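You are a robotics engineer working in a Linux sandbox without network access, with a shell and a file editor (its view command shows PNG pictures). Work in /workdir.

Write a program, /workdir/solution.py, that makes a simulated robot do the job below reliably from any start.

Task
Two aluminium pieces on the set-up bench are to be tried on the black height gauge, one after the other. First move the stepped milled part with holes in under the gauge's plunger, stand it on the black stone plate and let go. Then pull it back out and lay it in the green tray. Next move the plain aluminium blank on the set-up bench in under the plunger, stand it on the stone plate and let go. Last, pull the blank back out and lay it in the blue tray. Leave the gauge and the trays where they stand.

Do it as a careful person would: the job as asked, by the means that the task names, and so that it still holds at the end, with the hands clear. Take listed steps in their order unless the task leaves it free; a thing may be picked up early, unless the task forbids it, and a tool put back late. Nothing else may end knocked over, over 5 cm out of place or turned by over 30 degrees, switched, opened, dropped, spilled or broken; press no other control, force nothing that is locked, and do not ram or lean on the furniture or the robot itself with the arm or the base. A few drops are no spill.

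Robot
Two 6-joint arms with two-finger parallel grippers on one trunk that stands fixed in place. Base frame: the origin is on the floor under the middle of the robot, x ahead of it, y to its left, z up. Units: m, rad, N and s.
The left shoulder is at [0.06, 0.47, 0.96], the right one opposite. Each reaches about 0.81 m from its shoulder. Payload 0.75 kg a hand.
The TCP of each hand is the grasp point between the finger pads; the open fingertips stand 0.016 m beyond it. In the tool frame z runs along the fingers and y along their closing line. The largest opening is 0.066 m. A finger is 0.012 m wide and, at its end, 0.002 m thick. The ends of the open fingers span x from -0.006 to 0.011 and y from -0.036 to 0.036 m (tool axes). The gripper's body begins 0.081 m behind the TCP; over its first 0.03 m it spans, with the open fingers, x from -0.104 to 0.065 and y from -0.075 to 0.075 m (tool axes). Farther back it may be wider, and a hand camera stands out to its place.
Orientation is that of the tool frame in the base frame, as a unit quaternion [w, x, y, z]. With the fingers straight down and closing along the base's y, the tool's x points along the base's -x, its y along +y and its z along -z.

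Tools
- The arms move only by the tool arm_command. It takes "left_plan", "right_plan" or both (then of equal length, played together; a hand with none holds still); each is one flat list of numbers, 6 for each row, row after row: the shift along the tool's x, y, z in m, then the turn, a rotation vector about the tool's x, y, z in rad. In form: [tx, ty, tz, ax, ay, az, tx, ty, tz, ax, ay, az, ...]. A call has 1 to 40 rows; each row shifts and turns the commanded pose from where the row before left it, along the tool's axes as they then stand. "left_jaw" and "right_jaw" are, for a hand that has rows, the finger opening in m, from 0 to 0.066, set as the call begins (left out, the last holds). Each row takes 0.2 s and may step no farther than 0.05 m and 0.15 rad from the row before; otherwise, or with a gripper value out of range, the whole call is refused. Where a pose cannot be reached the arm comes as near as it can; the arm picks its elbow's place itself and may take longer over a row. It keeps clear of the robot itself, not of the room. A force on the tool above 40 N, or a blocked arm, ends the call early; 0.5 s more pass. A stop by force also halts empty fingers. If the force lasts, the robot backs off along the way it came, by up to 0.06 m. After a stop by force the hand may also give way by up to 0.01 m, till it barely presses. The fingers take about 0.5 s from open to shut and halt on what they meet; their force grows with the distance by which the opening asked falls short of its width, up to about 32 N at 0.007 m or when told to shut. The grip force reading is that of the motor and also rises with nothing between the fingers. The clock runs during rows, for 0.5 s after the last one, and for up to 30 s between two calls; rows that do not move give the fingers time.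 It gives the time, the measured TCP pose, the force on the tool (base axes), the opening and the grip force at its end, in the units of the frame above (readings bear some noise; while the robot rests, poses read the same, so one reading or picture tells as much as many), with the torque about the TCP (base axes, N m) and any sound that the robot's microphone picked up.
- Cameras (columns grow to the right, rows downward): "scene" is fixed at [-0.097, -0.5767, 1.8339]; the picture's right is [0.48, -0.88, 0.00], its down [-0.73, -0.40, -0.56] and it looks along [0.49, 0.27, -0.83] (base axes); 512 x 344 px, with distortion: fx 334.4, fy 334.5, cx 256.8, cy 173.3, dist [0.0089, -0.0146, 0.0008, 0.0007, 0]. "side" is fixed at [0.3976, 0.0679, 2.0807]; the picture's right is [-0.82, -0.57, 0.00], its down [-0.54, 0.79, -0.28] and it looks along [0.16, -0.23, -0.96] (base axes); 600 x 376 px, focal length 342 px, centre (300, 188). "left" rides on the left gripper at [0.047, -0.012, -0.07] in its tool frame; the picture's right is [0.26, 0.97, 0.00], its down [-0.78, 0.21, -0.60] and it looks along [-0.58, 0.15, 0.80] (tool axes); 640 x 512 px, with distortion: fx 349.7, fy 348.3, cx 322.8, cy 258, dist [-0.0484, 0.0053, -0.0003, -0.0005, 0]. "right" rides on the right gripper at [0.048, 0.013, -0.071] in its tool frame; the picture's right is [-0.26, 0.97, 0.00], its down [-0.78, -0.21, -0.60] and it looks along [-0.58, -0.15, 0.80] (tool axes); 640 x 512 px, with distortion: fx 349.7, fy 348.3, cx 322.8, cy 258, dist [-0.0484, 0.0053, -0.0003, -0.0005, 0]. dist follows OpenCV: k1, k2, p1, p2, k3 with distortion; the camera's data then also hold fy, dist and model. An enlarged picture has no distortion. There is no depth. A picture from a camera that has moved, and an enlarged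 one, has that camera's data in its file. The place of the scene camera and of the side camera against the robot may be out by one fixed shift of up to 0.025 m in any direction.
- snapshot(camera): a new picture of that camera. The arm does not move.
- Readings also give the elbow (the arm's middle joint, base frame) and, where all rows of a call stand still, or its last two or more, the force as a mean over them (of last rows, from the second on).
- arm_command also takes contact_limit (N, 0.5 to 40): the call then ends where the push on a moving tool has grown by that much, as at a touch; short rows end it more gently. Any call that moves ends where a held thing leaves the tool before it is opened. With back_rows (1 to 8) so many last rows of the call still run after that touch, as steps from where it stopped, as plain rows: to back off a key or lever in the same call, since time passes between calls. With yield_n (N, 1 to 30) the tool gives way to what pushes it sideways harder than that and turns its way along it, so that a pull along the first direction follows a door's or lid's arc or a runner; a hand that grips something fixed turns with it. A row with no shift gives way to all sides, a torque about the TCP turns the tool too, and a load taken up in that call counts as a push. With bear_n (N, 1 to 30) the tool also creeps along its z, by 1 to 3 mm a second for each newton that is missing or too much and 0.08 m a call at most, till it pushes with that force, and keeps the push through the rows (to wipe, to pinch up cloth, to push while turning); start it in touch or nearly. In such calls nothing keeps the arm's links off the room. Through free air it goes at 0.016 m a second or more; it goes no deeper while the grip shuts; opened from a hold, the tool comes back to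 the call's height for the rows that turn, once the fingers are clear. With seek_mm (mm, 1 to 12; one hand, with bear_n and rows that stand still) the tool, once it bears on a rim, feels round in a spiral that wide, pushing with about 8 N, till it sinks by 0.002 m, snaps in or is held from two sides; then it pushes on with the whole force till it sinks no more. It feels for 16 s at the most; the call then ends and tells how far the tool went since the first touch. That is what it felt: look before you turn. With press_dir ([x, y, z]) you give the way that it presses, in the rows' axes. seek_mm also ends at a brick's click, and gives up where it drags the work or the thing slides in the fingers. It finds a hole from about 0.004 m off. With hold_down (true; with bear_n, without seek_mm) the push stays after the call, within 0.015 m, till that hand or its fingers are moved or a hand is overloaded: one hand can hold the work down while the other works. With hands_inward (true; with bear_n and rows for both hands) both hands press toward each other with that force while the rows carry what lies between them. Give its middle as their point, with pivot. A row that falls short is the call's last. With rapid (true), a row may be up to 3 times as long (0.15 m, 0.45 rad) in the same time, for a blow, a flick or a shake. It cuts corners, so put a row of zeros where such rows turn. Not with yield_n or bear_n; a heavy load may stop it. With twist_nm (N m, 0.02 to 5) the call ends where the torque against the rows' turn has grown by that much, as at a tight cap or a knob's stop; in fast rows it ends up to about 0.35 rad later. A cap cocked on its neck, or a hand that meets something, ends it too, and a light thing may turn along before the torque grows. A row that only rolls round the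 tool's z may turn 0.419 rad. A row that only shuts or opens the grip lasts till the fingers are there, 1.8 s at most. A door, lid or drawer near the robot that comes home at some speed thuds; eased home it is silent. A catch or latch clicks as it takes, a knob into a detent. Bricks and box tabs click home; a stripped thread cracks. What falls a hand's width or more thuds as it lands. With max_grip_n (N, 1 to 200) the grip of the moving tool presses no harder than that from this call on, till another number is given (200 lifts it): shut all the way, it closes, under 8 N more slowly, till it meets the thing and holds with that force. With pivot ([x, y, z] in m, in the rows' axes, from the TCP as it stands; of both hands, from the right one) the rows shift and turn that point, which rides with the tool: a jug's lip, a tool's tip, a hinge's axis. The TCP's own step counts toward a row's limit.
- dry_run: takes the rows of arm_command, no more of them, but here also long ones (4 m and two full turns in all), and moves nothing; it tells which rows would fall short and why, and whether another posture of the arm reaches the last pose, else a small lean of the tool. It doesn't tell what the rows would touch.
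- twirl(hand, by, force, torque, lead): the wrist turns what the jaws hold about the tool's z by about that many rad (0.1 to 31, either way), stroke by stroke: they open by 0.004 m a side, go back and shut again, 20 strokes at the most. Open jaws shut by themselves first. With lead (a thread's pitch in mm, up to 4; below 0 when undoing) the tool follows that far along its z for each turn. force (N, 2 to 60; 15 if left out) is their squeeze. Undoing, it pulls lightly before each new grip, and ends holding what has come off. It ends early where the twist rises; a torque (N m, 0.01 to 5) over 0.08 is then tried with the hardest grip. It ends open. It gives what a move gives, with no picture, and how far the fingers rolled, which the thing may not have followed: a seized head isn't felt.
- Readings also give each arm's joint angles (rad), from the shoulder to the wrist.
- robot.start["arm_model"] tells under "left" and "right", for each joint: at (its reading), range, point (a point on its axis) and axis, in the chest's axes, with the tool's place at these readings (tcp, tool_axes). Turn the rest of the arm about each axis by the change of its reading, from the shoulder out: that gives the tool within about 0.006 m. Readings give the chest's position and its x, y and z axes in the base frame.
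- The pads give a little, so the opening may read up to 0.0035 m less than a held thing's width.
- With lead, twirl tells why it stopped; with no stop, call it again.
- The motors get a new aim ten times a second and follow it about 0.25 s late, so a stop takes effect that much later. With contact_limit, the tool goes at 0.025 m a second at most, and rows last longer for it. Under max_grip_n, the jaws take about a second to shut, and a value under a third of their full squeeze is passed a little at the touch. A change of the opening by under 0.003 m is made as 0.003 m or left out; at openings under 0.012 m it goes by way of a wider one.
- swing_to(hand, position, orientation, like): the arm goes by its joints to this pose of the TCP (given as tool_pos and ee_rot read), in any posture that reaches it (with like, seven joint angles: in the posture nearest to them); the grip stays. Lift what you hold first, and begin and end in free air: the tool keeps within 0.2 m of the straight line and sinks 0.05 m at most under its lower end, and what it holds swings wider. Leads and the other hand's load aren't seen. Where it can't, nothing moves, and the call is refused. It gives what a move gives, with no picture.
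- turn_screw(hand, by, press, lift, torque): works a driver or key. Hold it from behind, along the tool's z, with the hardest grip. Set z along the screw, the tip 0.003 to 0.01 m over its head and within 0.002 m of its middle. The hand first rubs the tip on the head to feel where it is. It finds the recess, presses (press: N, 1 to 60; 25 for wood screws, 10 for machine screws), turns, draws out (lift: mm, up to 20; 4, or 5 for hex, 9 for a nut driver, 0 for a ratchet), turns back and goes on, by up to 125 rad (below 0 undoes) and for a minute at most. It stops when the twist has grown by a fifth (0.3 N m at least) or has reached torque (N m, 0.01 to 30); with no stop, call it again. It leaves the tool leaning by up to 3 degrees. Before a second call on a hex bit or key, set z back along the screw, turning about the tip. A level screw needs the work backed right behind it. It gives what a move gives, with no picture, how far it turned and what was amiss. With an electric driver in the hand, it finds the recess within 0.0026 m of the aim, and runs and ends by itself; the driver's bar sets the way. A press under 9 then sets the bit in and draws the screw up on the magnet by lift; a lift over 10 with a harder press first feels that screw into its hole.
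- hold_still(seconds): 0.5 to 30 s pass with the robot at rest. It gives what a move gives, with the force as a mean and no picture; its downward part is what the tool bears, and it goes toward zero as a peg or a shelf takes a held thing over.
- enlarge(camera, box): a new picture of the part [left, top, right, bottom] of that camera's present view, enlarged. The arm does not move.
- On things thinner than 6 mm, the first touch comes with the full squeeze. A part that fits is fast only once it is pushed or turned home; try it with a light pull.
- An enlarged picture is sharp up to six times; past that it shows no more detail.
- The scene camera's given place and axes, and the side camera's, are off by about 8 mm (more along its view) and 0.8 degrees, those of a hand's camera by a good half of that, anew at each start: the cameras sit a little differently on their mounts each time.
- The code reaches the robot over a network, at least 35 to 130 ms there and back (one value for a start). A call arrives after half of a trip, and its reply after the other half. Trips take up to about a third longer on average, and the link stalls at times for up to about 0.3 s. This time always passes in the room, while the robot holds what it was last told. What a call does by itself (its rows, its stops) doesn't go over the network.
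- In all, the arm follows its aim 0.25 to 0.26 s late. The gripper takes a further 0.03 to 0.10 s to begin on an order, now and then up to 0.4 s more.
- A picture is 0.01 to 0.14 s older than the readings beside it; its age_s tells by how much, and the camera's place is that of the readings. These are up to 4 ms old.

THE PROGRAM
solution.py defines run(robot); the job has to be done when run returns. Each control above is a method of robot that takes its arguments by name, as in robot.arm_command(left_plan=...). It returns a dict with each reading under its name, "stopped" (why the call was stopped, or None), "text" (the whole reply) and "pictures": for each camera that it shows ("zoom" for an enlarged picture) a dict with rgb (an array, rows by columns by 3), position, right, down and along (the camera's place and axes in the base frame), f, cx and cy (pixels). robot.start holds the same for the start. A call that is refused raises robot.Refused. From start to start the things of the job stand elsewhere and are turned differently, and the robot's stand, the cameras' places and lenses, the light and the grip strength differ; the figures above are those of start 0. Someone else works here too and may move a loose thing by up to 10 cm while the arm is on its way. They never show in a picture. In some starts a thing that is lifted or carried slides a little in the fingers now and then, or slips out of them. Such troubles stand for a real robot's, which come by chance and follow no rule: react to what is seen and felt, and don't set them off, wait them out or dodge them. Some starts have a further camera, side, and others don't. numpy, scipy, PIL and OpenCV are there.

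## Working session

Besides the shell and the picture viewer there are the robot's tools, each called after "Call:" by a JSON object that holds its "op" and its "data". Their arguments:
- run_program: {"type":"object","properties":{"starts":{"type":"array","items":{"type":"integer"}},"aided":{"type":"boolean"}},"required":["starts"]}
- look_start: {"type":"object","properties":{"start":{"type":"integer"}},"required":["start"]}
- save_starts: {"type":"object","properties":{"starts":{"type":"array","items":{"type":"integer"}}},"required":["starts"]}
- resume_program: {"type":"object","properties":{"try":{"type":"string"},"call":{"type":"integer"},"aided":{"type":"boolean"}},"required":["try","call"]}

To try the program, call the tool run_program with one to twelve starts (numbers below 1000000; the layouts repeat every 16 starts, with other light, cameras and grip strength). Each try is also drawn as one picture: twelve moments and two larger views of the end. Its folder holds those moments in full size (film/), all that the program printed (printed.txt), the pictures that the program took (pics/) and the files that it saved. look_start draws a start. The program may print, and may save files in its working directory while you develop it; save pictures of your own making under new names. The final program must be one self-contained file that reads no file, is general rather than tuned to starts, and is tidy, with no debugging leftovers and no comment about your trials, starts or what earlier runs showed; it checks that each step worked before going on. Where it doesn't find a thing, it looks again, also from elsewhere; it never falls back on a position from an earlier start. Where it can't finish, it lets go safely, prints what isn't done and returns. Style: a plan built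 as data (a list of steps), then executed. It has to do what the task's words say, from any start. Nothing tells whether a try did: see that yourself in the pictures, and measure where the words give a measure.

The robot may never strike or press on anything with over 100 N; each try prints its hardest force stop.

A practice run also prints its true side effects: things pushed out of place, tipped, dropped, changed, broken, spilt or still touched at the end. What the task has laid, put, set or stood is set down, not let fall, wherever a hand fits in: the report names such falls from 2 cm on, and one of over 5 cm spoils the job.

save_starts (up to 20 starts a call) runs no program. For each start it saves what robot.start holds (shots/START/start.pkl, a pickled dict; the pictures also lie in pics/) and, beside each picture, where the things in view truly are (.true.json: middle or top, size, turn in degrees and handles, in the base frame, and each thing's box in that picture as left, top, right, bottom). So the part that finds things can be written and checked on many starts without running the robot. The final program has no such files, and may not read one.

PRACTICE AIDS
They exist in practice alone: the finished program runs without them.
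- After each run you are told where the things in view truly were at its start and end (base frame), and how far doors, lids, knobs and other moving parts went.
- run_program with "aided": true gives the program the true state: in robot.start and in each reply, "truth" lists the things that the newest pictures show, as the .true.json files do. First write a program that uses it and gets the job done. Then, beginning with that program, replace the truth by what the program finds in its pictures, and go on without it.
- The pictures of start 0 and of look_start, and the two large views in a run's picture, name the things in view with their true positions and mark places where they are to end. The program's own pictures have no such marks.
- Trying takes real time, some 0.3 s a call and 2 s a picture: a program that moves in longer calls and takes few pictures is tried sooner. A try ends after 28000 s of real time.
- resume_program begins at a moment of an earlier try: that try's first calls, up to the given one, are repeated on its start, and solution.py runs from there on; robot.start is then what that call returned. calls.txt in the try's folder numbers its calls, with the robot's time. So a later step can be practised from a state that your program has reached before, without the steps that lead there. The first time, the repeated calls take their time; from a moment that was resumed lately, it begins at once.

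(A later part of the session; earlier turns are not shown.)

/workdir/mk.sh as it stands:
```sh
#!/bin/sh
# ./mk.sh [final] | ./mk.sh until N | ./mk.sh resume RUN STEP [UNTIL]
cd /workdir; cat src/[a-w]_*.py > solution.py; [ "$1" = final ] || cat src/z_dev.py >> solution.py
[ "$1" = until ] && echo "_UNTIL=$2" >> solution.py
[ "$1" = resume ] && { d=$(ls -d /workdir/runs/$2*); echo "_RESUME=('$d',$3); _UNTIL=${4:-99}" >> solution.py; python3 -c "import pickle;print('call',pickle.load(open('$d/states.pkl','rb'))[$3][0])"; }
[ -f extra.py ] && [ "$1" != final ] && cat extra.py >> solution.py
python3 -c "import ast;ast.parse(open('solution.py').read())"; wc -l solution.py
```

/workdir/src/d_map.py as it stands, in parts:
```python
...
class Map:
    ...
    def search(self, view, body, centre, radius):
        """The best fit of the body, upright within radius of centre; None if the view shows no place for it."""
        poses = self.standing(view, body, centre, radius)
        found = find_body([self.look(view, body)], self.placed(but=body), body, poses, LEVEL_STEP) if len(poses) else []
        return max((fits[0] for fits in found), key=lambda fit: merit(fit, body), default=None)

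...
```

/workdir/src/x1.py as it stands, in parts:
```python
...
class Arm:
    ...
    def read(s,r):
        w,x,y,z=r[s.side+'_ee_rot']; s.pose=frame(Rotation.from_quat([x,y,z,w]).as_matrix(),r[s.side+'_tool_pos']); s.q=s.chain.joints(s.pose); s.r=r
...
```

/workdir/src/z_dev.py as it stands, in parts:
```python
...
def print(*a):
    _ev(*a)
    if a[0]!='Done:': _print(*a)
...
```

```bash
cd /workdir && ./mk.sh && cat ev.py | head -30; cat evs.sh; mkdir -p old3/src_v2 && cp src/*.py old3/src_v2/
```

```text
2082 solution.py
# ev.py RUNPREFIX : anomalies of each run
import sys,glob,re,numpy as np
for d in sorted(glob.glob(f'runs/{sys.argv[1]}*')):
    L=open(d+'/ev.txt').read().split('\n'); out=[]; plan=None; t=open(d+'/calls.txt').read().split('\n')[-2].split()
    for l in L:
        n=l.split(']')[0][1:]; b=l[len(n)+3:].strip(); m=re.search(r'est (-?\d+),(-?\d+);(-?\d+) true (-?\d+),(-?\d+);(-?\d+)',b)
        if b.startswith('PLAN'): plan=b[5:]
        elif b.startswith('jaw'):
            if plan and float(b.split()[-1])>20: out.append(f'[{n}]{plan[0]} {plan[7:] if plan[0]=="m" else plan[6:]}'); plan=None
        elif b.startswith(('see','found')):
            q=re.search(r'q(\S+)',b); bad='FAIL' in b or float(q[1])<.56
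            if m:
                e=np.array(m.groups(),int); far=np.hypot(*e[:2])>120; bad|=np.hypot(*(e[:2]-e[3:5]))>(20 if b[0]=='f' else 12 if far else 4) or abs((e[2]-e[5]+90)%180-90)>5
            if bad: out.append(f'[{n}]{b}')
        elif b.startswith('settle'):
            e=np.array(b.split()[4].split(','),int)
            if np.linalg.norm(e)>4.5: out.append(f'[{n}]{b}')
        elif b.startswith('glance'):
            m=re.search(r'true (-?\d+),(-?\d+);.*est (-?\d+),(-?\d+)',b)
            if m:
                e=np.array(m.groups(),int)
                if np.hypot(*e[:2])<90 and (np.hypot(*(e[:2]-e[2:]))>6): out.append(f'[{n}]{b}')
        elif b.startswith('Done'): out.append('OK:'+b.split()[1]) if b.split()[1] in('move','lay','take') else 0
        elif b.startswith('STOP'): out.append(f'[{n}]STOP '+re.sub(r'.*hand\): |; the comm.*?\{','',b)[:70]+b[-8:])
        elif 'held up' not in b and b: out.append(f'[{n}]{b[:150]}')
    print('==',d[5:],'layout',int(d.split('start')[1])%16,t[0],'calls',t[1],'s'); print('  '+' | '.join(out))
#!/bin/sh
grep -vE "settle|glance|jaw . 66" runs/$1*/ev.txt | awk '{k=$0; sub(/^\[[0-9]+\] */,"",k); if ($2=="PLAN") {p=$0; next} if ($2=="jaw") {print p}; print}' | sed -e 's/  */ /g' -e 's/jump [-0-9,]* //' -e 's/plunger.*//' | cut -c1-140
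```

Call:
{"op": "run_program", "data": {"starts": [114,115,116,117,118,119,120,121,122,123,126,127]}}

```text
start 114: the program ran to its end; ended at 754 s after 266 calls; force stops 0; side effects: none; picture: runs/042_start114/film.png
truly, at the start (base frame, m): milled part middle [0.61, -0.268, 0.873], turned 180.0 degrees; gauge plate top [0.62, 0.007, 0.89], turned -90.0 degrees; green parts tray top [0.591, 0.435, 0.854], turned 91.0 degrees; aluminium blank middle [0.592, -0.424, 0.87], turned 75.0 degrees; blue blank tray top [0.64, -0.218, 0.854], turned -90.0 degrees; start button middle [-0.025, -0.648, 1.105], slid to -0.0 (shut 0.0, open 0.004); gauge plunger middle [0.62, 0.007, 1.081], slid to -0.0 (shut 0.0, open 0.07); vise clamp switch middle [-0.042, -0.64, 1.19], turned to -45.0 degrees (shut -45.0, open 45.0); height gauge middle [0.62, 0.042, 0.995], turned -90.0 degrees; stop button middle [-0.095, -0.648, 1.105], slid to -0.0 (shut 0.0, open 0.004); emergency stop button middle [-0.095, -0.628, 1.02], slid to 0.0 (shut 0.0, open 0.008); main switch middle [-0.042, -0.64, 1.285], turned to 45.0 degrees (shut -45.0, open 45.0)
truly, at the end (base frame, m): milled part middle [0.598, 0.441, 0.873], turned -150.0 degrees; gauge plate top [0.621, 0.006, 0.89], turned -90.0 degrees; green parts tray top [0.593, 0.435, 0.854], turned 91.0 degrees; aluminium blank middle [0.666, -0.221, 0.874], turned 76.0 degrees; blue blank tray top [0.64, -0.218, 0.854], turned -90.0 degrees; green parts tray middle [0.593, 0.435, 0.861], turned 91.0 degrees; vise clamp switch middle [-0.042, -0.64, 1.19], turned to -45.0 degrees (shut -45.0, open 45.0)
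truly, parts that move: start button slides from 0 (shut) to 4 (open) mm: -0 at the start, -0 to -0 on the way, -0 at the end; gauge plunger slides from 0 (shut) to 70 (open) mm: -0 at the start, -0 to 23.5 on the way, -0 at the end; vise clamp switch turns from -45 (shut) to 45 (open) degrees: -45 at the start, -45 to -45 on the way, -45 at the end; stop button slides from 0 (shut) to 4 (open) mm: -0 at the start, -0 to -0 on the way, -0 at the end; emergency stop button slides from 0 (shut) to 8 (open) mm: 0 at the start, 0 to 0 on the way, 0 at the end; main switch turns from -45 (shut) to 45 (open) degrees: 45 at the start, 45 to 45 on the way, 45 at the end; bench vise right jaw slides from 0 (shut) to 6 (open) mm: 0 at the start, 0 to 0 on the way, 0 at the end; bench vise lever turns from -35 (shut) to 35 (open) degrees: 35 at the start, 35 to 35 on the way, 35 at the end

start 115: the program ran to its end; ended at 733 s after 246 calls; force stops 0; side effects: none; picture: runs/042_start115/film.png
truly, at the start (base frame, m): milled part middle [0.61, -0.241, 0.873], turned -180.0 degrees; gauge plate top [0.62, 0.034, 0.89], turned -90.0 degrees; green parts tray top [0.609, 0.348, 0.854], turned 175.0 degrees; aluminium blank middle [0.56, -0.432, 0.87], turned -95.0 degrees; blue blank tray top [0.64, -0.191, 0.854], turned -90.0 degrees; gauge plunger middle [0.62, 0.034, 1.081], slid to -0.0 (shut 0.0, open 0.07); gauge data button middle [0.62, 0.016, 1.044], slid to -0.0 (shut 0.0, open 0.002); blue blank tray middle [0.64, -0.191, 0.861], turned -90.0 degrees; height gauge middle [0.62, 0.069, 0.995], turned -90.0 degrees
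truly, at the end (base frame, m): milled part middle [0.61, 0.352, 0.873], turned -169.0 degrees; gauge plate top [0.619, 0.034, 0.89], turned -90.0 degrees; green parts tray top [0.609, 0.348, 0.854], turned 175.0 degrees; aluminium blank middle [0.642, -0.192, 0.874], turned -105.0 degrees; blue blank tray top [0.64, -0.191, 0.854], turned -90.0 degrees; green parts tray middle [0.609, 0.348, 0.861], turned 175.0 degrees
truly, parts that move: gauge plunger slides from 0 (shut) to 70 (open) mm: -0 at the start, -0 to 36.4 on the way, -0 at the end; gauge data button slides from 0 (shut) to 2 (open) mm: -0 at the start, -0 to -0 on the way, -0 at the end; bench vise right jaw slides from 0 (shut) to 6 (open) mm: 0 at the start, 0 to 0 on the way, 0 at the end; bench vise lever turns from -35 (shut) to 35 (open) degrees: 35 at the start, 35 to 35 on the way, 35 at the end; bench vise left jaw slides from 0 (shut) to 6 (open) mm: 0 at the start, 0 to 0 on the way, 0 at the end

start 116: the program ran to its end; ended at 753 s after 269 calls; force stops 0; side effects: none; picture: runs/042_start116/film.png
truly, at the start (base frame, m): milled part middle [0.61, -0.266, 0.873], turned 180.0 degrees; gauge plate top [0.62, 0.009, 0.89], turned -90.0 degrees; green parts tray top [0.604, 0.413, 0.854], turned -168.0 degrees; aluminium blank middle [0.577, -0.511, 0.87], turned -77.0 degrees; blue blank tray top [0.64, -0.216, 0.854], turned -90.0 degrees; gauge plunger middle [0.62, 0.009, 1.081], slid to -0.0 (shut 0.0, open 0.07); height gauge middle [0.62, 0.044, 0.995], turned -90.0 degrees; blue blank tray middle [0.64, -0.216, 0.861], turned -90.0 degrees
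truly, at the end (base frame, m): milled part middle [0.61, 0.419, 0.873], turned -153.0 degrees; gauge plate top [0.621, 0.008, 0.89], turned -90.0 degrees; green parts tray top [0.604, 0.413, 0.854], turned -168.0 degrees; aluminium blank middle [0.638, -0.22, 0.874], turned -30.0 degrees; blue blank tray top [0.64, -0.216, 0.854], turned -90.0 degrees; green parts tray middle [0.604, 0.413, 0.861], turned -168.0 degrees
truly, parts that move: gauge plunger slides from 0 (shut) to 70 (open) mm: -0 at the start, -0 to 27.9 on the way, -0 at the end; bench vise right jaw slides from 0 (shut) to 6 (open) mm: 0 at the start, 0 to 0 on the way, 0 at the end; gauge data button slides from 0 (shut) to 2 (open) mm: -0 at the start, -0 to -0 on the way, -0 at the end; bench vise left jaw slides from 0 (shut) to 6 (open) mm: 0 at the start, 0 to 0 on the way, 0 at the end; bench vise lever turns from -35 (shut) to 35 (open) degrees: 35 at the start, 35 to 35 on the way, 35 at the end

start 117: the program ran to its end; ended at 1017 s after 350 calls; force stops 0; side effects: none; picture: runs/042_start117/film.png
truly, at the start (base frame, m): milled part middle [0.559, -0.3, 0.873], turned -180.0 degrees; gauge plate top [0.569, -0.025, 0.89], turned -90.0 degrees; green parts tray top [0.599, 0.262, 0.854], turned -88.0 degrees; aluminium blank middle [0.597, -0.447, 0.87], turned 35.0 degrees; blue blank tray top [0.589, -0.25, 0.854], turned -90.0 degrees; gauge plunger middle [0.569, -0.025, 1.081], slid to -0.0 (shut 0.0, open 0.07); gauge data button middle [0.569, -0.043, 1.044], slid to -0.0 (shut 0.0, open 0.002); height gauge middle [0.569, 0.01, 0.995], turned -90.0 degrees; blue blank tray middle [0.589, -0.25, 0.861], turned -90.0 degrees; green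 parts tray middle [0.599, 0.262, 0.861], turned -88.0 degrees
truly, at the end (base frame, m): milled part middle [0.598, 0.26, 0.873], turned -177.0 degrees; gauge plate top [0.568, -0.024, 0.89], turned -90.0 degrees; green parts tray top [0.599, 0.262, 0.854], turned -87.0 degrees; aluminium blank middle [0.59, -0.251, 0.874], turned 90.0 degrees; blue blank tray top [0.589, -0.25, 0.854], turned -90.0 degrees; blue blank tray middle [0.589, -0.25, 0.861], turned -90.0 degrees; green parts tray middle [0.599, 0.262, 0.861], turned -87.0 degrees
truly, parts that move: gauge plunger slides from 0 (shut) to 70 (open) mm: -0 at the start, -0 to 51.9 on the way, -0 at the end; gauge data button slides from 0 (shut) to 2 (open) mm: -0 at the start, -0 to -0 on the way, -0 at the end; bench vise right jaw slides from 0 (shut) to 6 (open) mm: 0 at the start, 0 to 0 on the way, 0 at the end; bench vise left jaw slides from 0 (shut) to 6 (open) mm: 0 at the start, 0 to 0 on the way, 0 at the end; parts scale tare button slides from 0 (shut) to 2 (open) mm: -0 at the start, -0 to -0 on the way, -0 at the end; bench vise lever turns from -35 (shut) to 35 (open) degrees: 35 at the start, 35 to 35 on the way, 35 at the end
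Setback: the left arm was held up: stopped in row 25 (left hand): the held thing left the tool; the commanded pose is now the measured one
Setback: the left arm was held up: stopped in row 16 (left hand): the held thing left the tool; the commanded pose is now the measured one

start 118: the program ran to its end; ended at 471 s after 158 calls; force stops 0; side effects: none; picture: runs/042_start118/film.png
truly, at the start (base frame, m): milled part middle [0.66, -0.198, 0.873], turned -180.0 degrees; gauge plate top [0.67, 0.077, 0.89], turned -90.0 degrees; green parts tray top [0.647, 0.454, 0.854], turned 175.0 degrees; aluminium blank middle [0.606, -0.421, 0.87], turned 2.0 degrees; blue blank tray top [0.69, -0.148, 0.854], turned -90.0 degrees; gauge plunger middle [0.67, 0.077, 1.081], slid to -0.0 (shut 0.0, open 0.07); height gauge middle [0.67, 0.112, 0.995], turned -90.0 degrees
truly, at the end (base frame, m): milled part middle [0.676, 0.07, 0.909], turned 148.0 degrees; gauge plate top [0.67, 0.077, 0.89], turned -90.0 degrees; green parts tray top [0.647, 0.454, 0.854], turned 175.0 degrees; aluminium blank middle [0.606, -0.421, 0.87], turned 2.0 degrees; blue blank tray top [0.69, -0.148, 0.854], turned -90.0 degrees; start button middle [0.025, -0.598, 1.105], slid to -0.0 (shut 0.0, open 0.004); green parts tray middle [0.647, 0.454, 0.861], turned 175.0 degrees; emergency stop button middle [-0.045, -0.578, 1.02], slid to 0.0 (shut 0.0, open 0.008)
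truly, parts that move: gauge plunger slides from 0 (shut) to 70 (open) mm: -0 at the start, -0 to 22.7 on the way, 8 at the end; start button slides from 0 (shut) to 4 (open) mm: -0 at the start, -0 to -0 on the way, -0 at the end; emergency stop button slides from 0 (shut) to 8 (open) mm: 0 at the start, 0 to 0 on the way, 0 at the end; gauge data button slides from 0 (shut) to 2 (open) mm: -0 at the start, -0 to -0 on the way, -0 at the end; bench vise right jaw slides from 0 (shut) to 6 (open) mm: 0 at the start, 0 to 0 on the way, 0 at the end; bench vise lever turns from -35 (shut) to 35 (open) degrees: 35 at the start, 35 to 35 on the way, 35 at the end; bench vise left jaw slides from 0 (shut) to 6 (open) mm: 0 at the start, 0 to 0 on the way, 0 at the end
Setback: the right arm was held up: stopped in row 7 (right hand): the held thing left the tool; the commanded pose is now the measured one
Setback: the right arm was held up: stopped in row 8 (right hand): the held thing left the tool; the commanded pose is now the measured one
Not done: pull the milled part back out; lay the milled part in the green tray; stand the blank on the stone plate; move the blank in under the plunger and let go; pull the blank back out; lay the blank in the blue tray

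start 119: the program ran to its end; ended at 937 s after 325 calls; force stops 0; side effects: none; picture: runs/042_start119/film.png
truly, at the start (base frame, m): milled part middle [0.628, -0.15, 0.873], turned 180.0 degrees; gauge plate top [0.638, 0.125, 0.89], turned -90.0 degrees; green parts tray top [0.658, 0.42, 0.854], turned -90.0 degrees; aluminium blank middle [0.675, -0.326, 0.87], turned 21.0 degrees; blue blank tray top [0.658, -0.1, 0.854], turned -90.0 degrees; gauge plunger middle [0.638, 0.125, 1.081], slid to -0.0 (shut 0.0, open 0.07); gauge data button middle [0.638, 0.107, 1.044], slid to -0.0 (shut 0.0, open 0.002); start button middle [0.025, -0.598, 1.105], slid to -0.0 (shut 0.0, open 0.004); height gauge middle [0.638, 0.16, 0.995], turned -90.0 degrees; stop button middle [-0.045, -0.598, 1.105], slid to -0.0 (shut 0.0, open 0.004); emergency stop button middle [-0.045, -0.578, 1.02], slid to 0.0 (shut 0.0, open 0.008); main switch middle [0.008, -0.591, 1.285], turned to 45.0 degrees (shut -45.0, open 45.0)
truly, at the end (base frame, m): milled part middle [0.657, 0.424, 0.873], turned -60.0 degrees; gauge plate top [0.638, 0.125, 0.89], turned -90.0 degrees; green parts tray top [0.658, 0.42, 0.854], turned -90.0 degrees; aluminium blank middle [0.614, -0.053, 0.874], turned 59.0 degrees; blue blank tray top [0.658, -0.1, 0.854], turned -90.0 degrees; green parts tray middle [0.658, 0.42, 0.861], turned -90.0 degrees; main switch middle [0.008, -0.591, 1.285], turned to 45.0 degrees (shut -45.0, open 45.0); emergency stop button middle [-0.045, -0.578, 1.02], slid to 0.0 (shut 0.0, open 0.008); gauge plunger middle [0.638, 0.125, 1.081], slid to -0.0 (shut 0.0, open 0.07)
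truly, parts that move: gauge plunger slides from 0 (shut) to 70 (open) mm: -0 at the start, -0 to 33.2 on the way, -0 at the end; gauge data button slides from 0 (shut) to 2 (open) mm: -0 at the start, -0 to -0 on the way, -0 at the end; start button slides from 0 (shut) to 4 (open) mm: -0 at the start, -0 to -0 on the way, -0 at the end; stop button slides from 0 (shut) to 4 (open) mm: -0 at the start, -0 to -0 on the way, -0 at the end; emergency stop button slides from 0 (shut) to 8 (open) mm: 0 at the start, 0 to 0 on the way, 0 at the end; main switch turns from -45 (shut) to 45 (open) degrees: 45 at the start, 45 to 45 on the way, 45 at the end; bench vise right jaw slides from 0 (shut) to 6 (open) mm: 0 at the start, 0 to 0 on the way, 0 at the end; bench vise left jaw slides from 0 (shut) to 6 (open) mm: 0 at the start, 0 to 0 on the way, 0 at the end

start 120: the program ran to its end; ended at 885 s after 306 calls; force stops 0; side effects: none; picture: runs/042_start120/film.png
truly, at the start (base frame, m): milled part middle [0.638, -0.2, 0.873], turned 180.0 degrees; gauge plate top [0.648, 0.075, 0.89], turned -90.0 degrees; green parts tray top [0.64, 0.417, 0.854], turned 104.0 degrees; aluminium blank middle [0.636, -0.46, 0.87], turned 66.0 degrees; blue blank tray top [0.668, -0.15, 0.854], turned -90.0 degrees; start button middle [-0.025, -0.648, 1.105], slid to -0.0 (shut 0.0, open 0.004); gauge plunger middle [0.648, 0.075, 1.081], slid to -0.0 (shut 0.0, open 0.07); height gauge middle [0.648, 0.11, 0.995], turned -90.0 degrees; emergency stop button middle [-0.095, -0.628, 1.02], slid to 0.0 (shut 0.0, open 0.008)
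truly, at the end (base frame, m): milled part middle [0.639, 0.42, 0.873], turned -151.0 degrees; gauge plate top [0.646, 0.075, 0.89], turned -90.0 degrees; green parts tray top [0.64, 0.417, 0.854], turned 104.0 degrees; aluminium blank middle [0.691, -0.15, 0.874], turned 85.0 degrees; blue blank tray top [0.668, -0.15, 0.854], turned -90.0 degrees; green parts tray middle [0.64, 0.417, 0.861], turned 104.0 degrees
truly, parts that move: start button slides from 0 (shut) to 4 (open) mm: -0 at the start, -0 to -0 on the way, -0 at the end; gauge plunger slides from 0 (shut) to 70 (open) mm: -0 at the start, -0 to 34.2 on the way, -0 at the end; emergency stop button slides from 0 (shut) to 8 (open) mm: 0 at the start, 0 to 0 on the way, 0 at the end; bench vise right jaw slides from 0 (shut) to 6 (open) mm: 0 at the start, 0 to 0 on the way, 0 at the end; bench vise lever turns from -35 (shut) to 35 (open) degrees: 35 at the start, 35 to 35 on the way, 35 at the end; gauge data button slides from 0 (shut) to 2 (open) mm: -0 at the start, -0 to -0 on the way, -0 at the end; bench vise left jaw slides from 0 (shut) to 6 (open) mm: 0 at the start, 0 to 0 on the way, 0 at the end; parts scale tare button slides from 0 (shut) to 2 (open) mm: -0 at the start, -0 to -0 on the way, -0 at the end
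Setback: the right arm was held up: stopped in row 5 (right hand): the held thing left the tool; the commanded pose is now the measured one

start 121: the program ran to its end; ended at 838 s after 292 calls; force stops 0; side effects: none; picture: runs/042_start121/film.png
truly, at the start (base frame, m): milled part middle [0.644, -0.2, 0.873], turned 180.0 degrees; gauge plate top [0.654, 0.075, 0.89], turned -90.0 degrees; green parts tray top [0.609, 0.405, 0.854], turned 81.0 degrees; aluminium blank middle [0.665, -0.463, 0.87], turned 53.0 degrees; blue blank tray top [0.674, -0.15, 0.854], turned -90.0 degrees; start button middle [-0.025, -0.648, 1.105], slid to -0.0 (shut 0.0, open 0.004); vise clamp switch middle [-0.042, -0.64, 1.19], turned to -45.0 degrees (shut -45.0, open 45.0); gauge plunger middle [0.654, 0.075, 1.081], slid to -0.0 (shut 0.0, open 0.07); height gauge middle [0.654, 0.11, 0.995], turned -90.0 degrees; stop button middle [-0.095, -0.648, 1.105], slid to -0.0 (shut 0.0, open 0.004); emergency stop button middle [-0.095, -0.628, 1.02], slid to 0.0 (shut 0.0, open 0.008); main switch middle [-0.042, -0.64, 1.285], turned to 45.0 degrees (shut -45.0, open 45.0)
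truly, at the end (base frame, m): milled part middle [0.611, 0.409, 0.873], turned -159.0 degrees; gauge plate top [0.653, 0.075, 0.89], turned -90.0 degrees; green parts tray top [0.609, 0.405, 0.854], turned 81.0 degrees; aluminium blank middle [0.698, -0.146, 0.874], turned 90.0 degrees; blue blank tray top [0.674, -0.15, 0.854], turned -90.0 degrees; green parts tray middle [0.609, 0.405, 0.861], turned 81.0 degrees; start button middle [-0.025, -0.648, 1.105], slid to -0.0 (shut 0.0, open 0.004); vise clamp switch middle [-0.042, -0.64, 1.19], turned to -45.0 degrees (shut -45.0, open 45.0)
truly, parts that move: start button slides from 0 (shut) to 4 (open) mm: -0 at the start, -0 to -0 on the way, -0 at the end; vise clamp switch turns from -45 (shut) to 45 (open) degrees: -45 at the start, -45 to -45 on the way, -45 at the end; gauge plunger slides from 0 (shut) to 70 (open) mm: -0 at the start, -0 to 34.2 on the way, -0 at the end; stop button slides from 0 (shut) to 4 (open) mm: -0 at the start, -0 to -0 on the way, -0 at the end; emergency stop button slides from 0 (shut) to 8 (open) mm: 0 at the start, 0 to 0 on the way, 0 at the end; main switch turns from -45 (shut) to 45 (open) degrees: 45 at the start, 45 to 45 on the way, 45 at the end; bench vise right jaw slides from 0 (shut) to 6 (open) mm: 0 at the start, 0 to 0 on the way, 0 at the end; bench vise lever turns from -35 (shut) to 35 (open) degrees: 35 at the start, 35 to 35 on the way, 35 at the end

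start 122: the program ran to its end; ended at 780 s after 289 calls; force stops 4, the hardest at 40 N; side effects: none; picture: runs/042_start122/film.png
truly, at the start (base frame, m): milled part middle [0.61, -0.285, 0.873], turned 180.0 degrees; gauge plate top [0.62, -0.01, 0.89], turned -90.0 degrees; green parts tray top [0.64, 0.285, 0.854], turned -90.0 degrees; aluminium blank middle [0.587, -0.48, 0.87], turned -143.0 degrees; blue blank tray top [0.64, -0.235, 0.854], turned -90.0 degrees; blue blank tray middle [0.64, -0.235, 0.861], turned -90.0 degrees; gauge plunger middle [0.62, -0.01, 1.081], slid to -0.0 (shut 0.0, open 0.07); height gauge middle [0.62, 0.025, 0.995], turned -90.0 degrees
truly, at the end (base frame, m): milled part middle [0.641, 0.286, 0.873], turned -165.0 degrees; gauge plate top [0.616, -0.011, 0.89], turned -91.0 degrees; green parts tray top [0.64, 0.285, 0.854], turned -90.0 degrees; aluminium blank middle [0.645, -0.236, 0.874], turned -90.0 degrees; blue blank tray top [0.64, -0.235, 0.854], turned -90.0 degrees; green parts tray middle [0.64, 0.285, 0.861], turned -90.0 degrees; start button middle [-0.025, -0.648, 1.105], slid to -0.0 (shut 0.0, open 0.004); blue blank tray middle [0.64, -0.235, 0.861], turned -90.0 degrees
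truly, parts that move: gauge plunger slides from 0 (shut) to 70 (open) mm: -0 at the start, -0 to 38.5 on the way, -0 at the end; bench vise right jaw slides from 0 (shut) to 6 (open) mm: 0 at the start, 0 to 0 on the way, 0 at the end; bench vise lever turns from -35 (shut) to 35 (open) degrees: 35 at the start, 35 to 35 on the way, 35 at the end; start button slides from 0 (shut) to 4 (open) mm: -0 at the start, -0 to -0 on the way, -0 at the end; vise clamp switch turns from -45 (shut) to 45 (open) degrees: -45 at the start, -45 to -45 on the way, -45 at the end; gauge data button slides from 0 (shut) to 2 (open) mm: -0 at the start, -0 to -0 on the way, -0 at the end; bench vise left jaw slides from 0 (shut) to 6 (open) mm: 0 at the start, 0 to 0 on the way, 0 at the end; parts scale tare button slides from 0 (shut) to 2 (open) mm: -0 at the start, -0 to -0 on the way, -0 at the end
Setback: the left arm was held up: stopped in row 5 (left hand): the force on the tool passed its limit at 40 N (the readings are from after the stop); the commanded pose is now the measured one

start 123: the program ran to its end; ended at 714 s after 257 calls; force stops 0; side effects: none; picture: runs/042_start123/film.png
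truly, at the start (base frame, m): milled part middle [0.572, -0.3, 0.873], turned 180.0 degrees; gauge plate top [0.582, -0.025, 0.89], turned -90.0 degrees; green parts tray top [0.602, 0.27, 0.854], turned -90.0 degrees; aluminium blank middle [0.616, -0.469, 0.87], turned -10.0 degrees; blue blank tray top [0.602, -0.25, 0.854], turned -90.0 degrees; gauge plunger middle [0.582, -0.025, 1.081], slid to -0.0 (shut 0.0, open 0.07); height gauge middle [0.582, 0.01, 0.995], turned -90.0 degrees; blue blank tray middle [0.602, -0.25, 0.861], turned -90.0 degrees; green parts tray middle [0.602, 0.27, 0.861], turned -90.0 degrees
truly, at the end (base frame, m): milled part middle [0.606, 0.271, 0.873], turned -151.0 degrees; gauge plate top [0.583, -0.026, 0.89], turned -90.0 degrees; green parts tray top [0.602, 0.27, 0.854], turned -90.0 degrees; aluminium blank middle [0.606, -0.252, 0.874], turned -15.0 degrees; blue blank tray top [0.602, -0.25, 0.854], turned -90.0 degrees; green parts tray middle [0.602, 0.27, 0.861], turned -90.0 degrees; blue blank tray middle [0.602, -0.25, 0.861], turned -90.0 degrees
truly, parts that move: gauge plunger slides from 0 (shut) to 70 (open) mm: -0 at the start, -0 to 22.9 on the way, -0 at the end; gauge data button slides from 0 (shut) to 2 (open) mm: -0 at the start, -0 to -0 on the way, -0 at the end; bench vise right jaw slides from 0 (shut) to 6 (open) mm: 0 at the start, 0 to 0 on the way, 0 at the end; bench vise left jaw slides from 0 (shut) to 6 (open) mm: 0 at the start, 0 to 0 on the way, 0 at the end; bench vise lever turns from -35 (shut) to 35 (open) degrees: 35 at the start, 35 to 35 on the way, 35 at the end

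start 126: the program ran to its end; ended at 820 s after 282 calls; force stops 0; side effects: none; picture: runs/042_start126/film.png
truly, at the start (base frame, m): milled part middle [0.61, -0.257, 0.873], turned 180.0 degrees; gauge plate top [0.62, 0.018, 0.89], turned -90.0 degrees; green parts tray top [0.606, 0.394, 0.854], turned -175.0 degrees; aluminium blank middle [0.61, -0.476, 0.87], turned 95.0 degrees; blue blank tray top [0.64, -0.207, 0.854], turned -90.0 degrees; start button middle [-0.025, -0.648, 1.105], slid to -0.0 (shut 0.0, open 0.004); emergency stop button middle [-0.095, -0.628, 1.02], slid to 0.0 (shut 0.0, open 0.008); gauge plunger middle [0.62, 0.018, 1.081], slid to -0.0 (shut 0.0, open 0.07); gauge data button middle [0.62, 0.0, 1.044], slid to -0.0 (shut 0.0, open 0.002); height gauge middle [0.62, 0.053, 0.995], turned -90.0 degrees
truly, at the end (base frame, m): milled part middle [0.608, 0.396, 0.873], turned -160.0 degrees; gauge plate top [0.621, 0.016, 0.89], turned -90.0 degrees; green parts tray top [0.606, 0.394, 0.854], turned -175.0 degrees; aluminium blank middle [0.641, -0.207, 0.874], turned 165.0 degrees; blue blank tray top [0.64, -0.207, 0.854], turned -90.0 degrees; green parts tray middle [0.606, 0.394, 0.861], turned -175.0 degrees; start button middle [-0.025, -0.648, 1.105], slid to -0.0 (shut 0.0, open 0.004)
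truly, parts that move: start button slides from 0 (shut) to 4 (open) mm: -0 at the start, -0 to -0 on the way, -0 at the end; emergency stop button slides from 0 (shut) to 8 (open) mm: 0 at the start, 0 to 0 on the way, 0 at the end; gauge plunger slides from 0 (shut) to 70 (open) mm: -0 at the start, -0 to 29.9 on the way, -0 at the end; gauge data button slides from 0 (shut) to 2 (open) mm: -0 at the start, -0 to -0 on the way, -0 at the end; bench vise right jaw slides from 0 (shut) to 6 (open) mm: 0 at the start, 0 to 0 on the way, 0 at the end; bench vise left jaw slides from 0 (shut) to 6 (open) mm: 0 at the start, 0 to 0 on the way, 0 at the end; bench vise lever turns from -35 (shut) to 35 (open) degrees: 35 at the start, 35 to 35 on the way, 35 at the end

start 127: the program ran to its end; ended at 753 s after 265 calls; force stops 0; side effects: none; picture: runs/042_start127/film.png
truly, at the start (base frame, m): milled part middle [0.61, -0.306, 0.873], turned -180.0 degrees; gauge plate top [0.62, -0.031, 0.89], turned -90.0 degrees; green parts tray top [0.62, 0.332, 0.854], turned 97.0 degrees; aluminium blank middle [0.726, -0.435, 0.87], turned 73.0 degrees; blue blank tray top [0.64, -0.256, 0.854], turned -90.0 degrees; start button middle [-0.025, -0.648, 1.105], slid to -0.0 (shut 0.0, open 0.004); gauge plunger middle [0.62, -0.031, 1.081], slid to -0.0 (shut 0.0, open 0.07); height gauge middle [0.62, 0.004, 0.995], turned -90.0 degrees; emergency stop button middle [-0.095, -0.628, 1.02], slid to 0.0 (shut 0.0, open 0.008)
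truly, at the end (base frame, m): milled part middle [0.623, 0.333, 0.873], turned -158.0 degrees; gauge plate top [0.621, -0.032, 0.89], turned -90.0 degrees; green parts tray top [0.62, 0.332, 0.854], turned 97.0 degrees; aluminium blank middle [0.643, -0.258, 0.874], turned 74.0 degrees; blue blank tray top [0.64, -0.256, 0.854], turned -90.0 degrees; green parts tray middle [0.62, 0.332, 0.861], turned 97.0 degrees; blue blank tray middle [0.64, -0.256, 0.861], turned -90.0 degrees
truly, parts that move: start button slides from 0 (shut) to 4 (open) mm: -0 at the start, -0 to -0 on the way, -0 at the end; gauge plunger slides from 0 (shut) to 70 (open) mm: -0 at the start, -0 to 22.3 on the way, -0 at the end; emergency stop button slides from 0 (shut) to 8 (open) mm: 0 at the start, 0 to 0 on the way, 0 at the end; bench vise right jaw slides from 0 (shut) to 6 (open) mm: 0 at the start, 0 to 0 on the way, 0 at the end; gauge data button slides from 0 (shut) to 2 (open) mm: -0 at the start, -0 to -0 on the way, -0 at the end; bench vise lever turns from -35 (shut) to 35 (open) degrees: 35 at the start, 35 to 35 on the way, 35 at the end; bench vise left jaw slides from 0 (shut) to 6 (open) mm: 0 at the start, 0 to 0 on the way, 0 at the end; parts scale tare button slides from 0 (shut) to 2 (open) mm: -0 at the start, -0 to -0 on the way, -0 at the end
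```

```bash
cd /workdir; sh evs.sh 042_start118 | tail -n +8 | head -70
```

```text
[26] see r gauge q0.79 
[28] see r gauge q0.77 
[30] see r milled q0.64 est -3,-277;-90 
[33] see r milled q0.56 est -3,-276;-89 
[30] PLAN milled Cr P0 c25 d30/25 h-15 b6 ga(-60,-50;60)
[36] jaw r 28 33.0
[37] STOP stopped in row 7 (right hand): the held thing left the tool; the commanded pose is now the measured one {} [0.852]
[38] Setback: the right arm was held up: stopped in row 7 (right hand): the held thing left the tool; the commanded pose is now the measured
[47] see l gauge q0.77 
[49] see l gauge q0.82 
[57] FALLEN True 5 est -5,-275;77 
[59] see r milled q0.64 est -5,-274;77 
[62] see r milled q0.66 est -5,-274;77 
[59] PLAN milled Cr P0 c25 d30/25 h-7 b5 ga(-60,-50;60)
[65] jaw r 28 32.8
[68] STOP stopped in row 8 (right hand): the held thing left the tool; the commanded pose is now the measured one {} [1.025]
[69] Setback: the right arm was held up: stopped in row 8 (right hand): the held thing left the tool; the commanded pose is now the measured
[84] FALLEN True 5 est -21,-211;68 
[86] see r milled q0.67 est -21,-211;68 
[89] see r milled q0.68 est -21,-211;68 
[86] PLAN milled Cr P0 c26 d30/25 h7 b5 ga(-60,-50;60)
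[95] jaw r 28 32.5
[110] see r milled q0.67 est -54,-47;58 
[110] Done: stand the milled part on the stone plate
[114] see l gauge q0.81 
[117] see l gauge q0.86 
[110] PLAN milled Sr P24 c12 d16/16 h0 b22 ga(-12,-14;50)
[120] jaw l 23 11.6
[124] see r milled q0.67 est -53,-48;57 
[127] see r milled q0.70 est 9,-2;57 
[129] see r milled q0.60 est 5,-8;56 
[131] see r milled q0.62 est 5,-7;57 
[131] Done: move the milled part in under the 
[139] see l milled q0.57 est 5,-6;58 
[141] see l milled q0.58 est 5,-6;58 
[143] see l milled q0.65 est 5,-6;58 
[145] see l milled q0.59 est 5,-6;58 
[147] see l milled q0.63 est 5,-6;58 
[149] see l milled q0.61 est 5,-6;58 
[151] see l milled q0.62 est 5,-6;58 
[153] see l milled q0.60 est 5,-6;58 
[155] see l milled q0.61 est 5,-6;58 
[157] see l milled q0.61 est 5,-6;58 
[158] Not done: pull the milled part back out; lay the milled part in the green tray; stand the blank on the stone plate; move the blank in 
```

View /workdir/runs/042_start118/film.png

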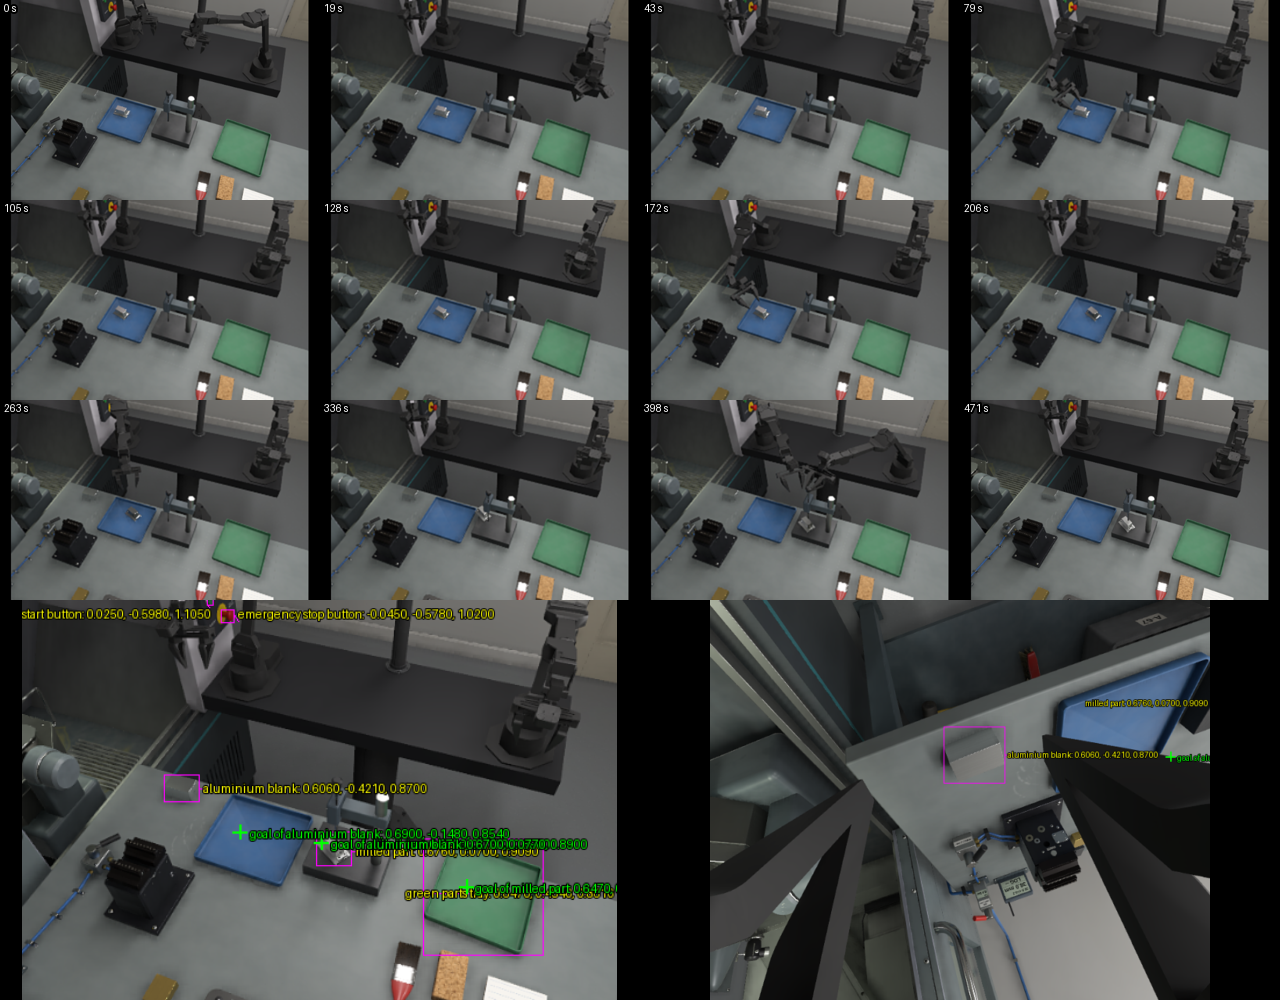

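```bash
cd /workdir && cat > jumps.py <<'E'
import sys,glob,re,numpy as np
n=0
for d in sorted(glob.glob('runs/0*')):
    if d[5:8]<sys.argv[1]: continue
    try: L=open(d+'/ev.txt').read().split('\n')
    except: continue
    last={}; k=0; out=[]; n+=1
    for l in L:
        if re.search(r'jaw . (2[6-9]|[345]\d) ',l) or 'DRAGGED' in l or 'FALLEN' in l: last={}; k+=('jaw' in l)
        m=re.search(r'see . (milled|blank) q.*est (-?\d+),(-?\d+);(-?\d+)',l)
        if m:
            e=np.array(m.groups()[1:],int); p=last.get(m[1])
            if p is not None and np.hypot(*(e-p)[:2])>25: out.append(f'{m[1][0]} g{k} {p}->{e} d{np.hypot(*(e-p)[:2]):.0f}')
            last[m[1]]=e
    if out: print(d[5:],'L%d'%(int(d.split('start')[1])%16),out)
print(n,'runs')
E
python3 jumps.py 018 | cut -c1-200 | head -30
```

```text
022_start36 L4 ['b g5 [-42 -42  60]->[-1 12 60] d68']
022_start38 L6 ['b g4 [ -69 -504  -87]->[ -53 -460   -2] d47', 'b g4 [ -53 -460   -2]->[  20 -501   89] d84']
028_start50 L2 ['m g2 [ 3 -1 70]->[-29  49  73] d59']
028_start53 L5 ['m g1 [-41 -34  84]->[ 4 45 83] d91']
031_start53 L5 ['m g1 [ -62 -118  -85]->[   5 -102  -37] d69', 'm g1 [   5 -102  -37]->[ -20 -119   35] d30', 'm g1 [ -20 -119   35]->[ -5 -93 -50] d30', 'm g1 [ -5 -93 -50]->[ -21 -116   30] d28', 'm
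034_start62 L14 ['b g5 [-53 -40  61]->[-12  -8  61] d52']
035_start78 L14 ['m g1 [-37 -33  67]->[ 23 -14  53] d63']
037_start72 L8 ['b g4 [ -15 -535  -24]->[  29 -516   73] d48', 'b g4 [  29 -516   73]->[  58 -509  -21] d30']
041_start50 L2 ['b g0 [ -20 -435  -15]->[ -53 -509  -17] d81']
042_start114 L2 ['b g5 [-52 -32  15]->[21 -9 15] d77']
042_start116 L4 ['m g1 [-42 -36  68]->[ 0 30 66] d78']
042_start117 L5 ['m g2 [ 4 -1 80]->[24 22 83] d30']
042_start118 L6 ['m g3 [-53 -48  57]->[ 9 -2 57] d77']
042_start119 L7 ['b g6 [-57 -45  31]->[-13  39  31] d95']
042_start120 L8 ['m g1 [-62 -51  61]->[ 2 16 55] d93']
042_start121 L9 ['m g1 [-58 -50  60]->[-16  31  59] d91']
042_start122 L10 ['m g1 [-38 -31  68]->[21  1 71] d67']
042_start123 L11 ['m g3 [-51  21  60]->[-21  14  54] d31']
042_start126 L14 ['b g5 [-52 -41  62]->[ 6 12 62] d79']
61 runs
```

```bash
cd /workdir && sh evs.sh 042_start117 | grep -vE "see . (gauge|green|blue)" | tail -n +8 | cut -c1-100 | head -48; grep -B8 -A3 STOP runs/042_start122/ev.txt | cut -c1-110 | grep -v PLAN | head -30
```

```text
[31] see r milled q0.69 est -12,-278;-90 
[35] see r milled q0.81 est -12,-278;90 
[31] PLAN milled Cr P0 c2 d45/45 h0 b0 ga(-44,-34;83)
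[40] jaw r 28 33.1
[53] see r milled q0.67 est -40,-32;83 
[53] Done: stand the milled part on the stone plate
[53] PLAN milled Sr P24 c2 d31/31 h0 b0 ga(-0,0;80)
[67] jaw l 24 12.6
[70] see r milled q0.67 est -40,-32;83 
[74] see r milled q0.60 est -40,-32;83 
[70] PLAN milled Sr P24 c2 d31/31 h0 b0 ga(-0,0;80)
[79] jaw r 28 33.1
[94] see r milled q0.68 est 3,-1;81 
[94] Done: move the milled part in under the 
[97] see l milled q0.63 est 4,-1;80 
[100] see l milled q0.66 est 24,22;83 
[102] see l milled q0.61 est 25,21;82 
[102] PLAN milled Sr P50 c11 d26/26 h0 b11 ga(-44,-34;82)
[110] jaw l 24 12.2
[117] see r milled q0.60 est 24,22;82 
[102] PLAN milled Sr P50 c11 d26/26 h0 b11 ga(-44,-34;82)
[127] jaw r 28 32.4
[144] see r milled q0.66 est -41,-32;83 
[144] Done: pull the milled part back out
[149] see l milled q0.70 est -41,-33;82 
[152] see l milled q0.60 est -41,-33;82 
[149] PLAN milled Cl P0 c4 d25/30 h-90 b0 gr(-44,-2;-87)
[159] jaw l 53 33.1
[164] STOP stopped in row 25 (left hand): the held thing left the tool; the commanded pose is now th
[165] Setback: the left arm was held up: stopped in row 25 (left hand): the held thing left the tool
[179] FALLEN True 5 est -51,18;82 
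[183] see l milled q0.68 est -50,18;82 
[186] see l milled q0.70 est -50,18;82 
[183] PLAN milled Cl P0 c1 d40/40 h-90 b0 gr(0,0;-73)
[190] jaw l 53 33.2
[193] STOP stopped in row 16 (left hand): the held thing left the tool; the commanded pose is now th
[194] Setback: the left arm was held up: stopped in row 16 (left hand): the held thing left the tool
[208] FALLEN True 5 est -70,37;80 
[212] see l milled q0.70 est -68,37;81 
[215] see l milled q0.72 est -68,37;82 
[212] PLAN milled Cl P0 c1 d50/50 h-90 b0 gr(0,0;-88)
[219] jaw l 53 33.2
[232] see l milled q0.65 est 29,283;-87 
[234] Done: lay the milled part in the green tray
[237] see r blank q0.79 est 29,-428;-56 
[241] see r blank q0.86 est 26,-427;-56 
[237] PLAN blank Cr P0 c1 d45/45 h0 b0 ga(-52,-34;15)
[247] jaw r 50 33.2
[206]   see r blank q0.93 jump 0,1,-1 est -50,-32;15  
[207]     settle r 0 err 0,-0,-1 bend 1.31 pitch 0.56 F -12,-14,1
[209]     settle r 1 err -1,0,-1 bend 1.18 pitch 0.52 F 2,3,-8
[210]    jaw r 50 31.0
[212]   glance q0.74 jump 0,0,2  est -26,-14,41
[213]     settle r 1 err -2,1,-1 bend 1.01 pitch 0.51 F 15,18,-1
[214]     settle r 0 err 1,0,0 bend 0.78 pitch 0.53 F -18,-19,7
[216]    jaw r 66 0.0
[219] STOP stopped in row 8 (left hand): the force on the tool passed its limit at 40 N (the readings are from
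[221] STOP stopped in row 5 (left hand): the force on the tool passed its limit at 40 N (the readings are from
[223] STOP stopped in row 5 (left hand): the force on the tool passed its limit at 40 N (the readings are from
[224] Setback: the left arm was held up: stopped in row 5 (left hand): the force on the tool passed its limit 
[225] STOP stopped in row 7 (left hand): the force on the tool passed its limit at 40 N (the readings are from
[228]    jaw l 66 0.0
[234]   see r blank q0.66 jump 2,-0,0 est 0,1;16  
[234] Done: move the blank in under the plunger and let go
```

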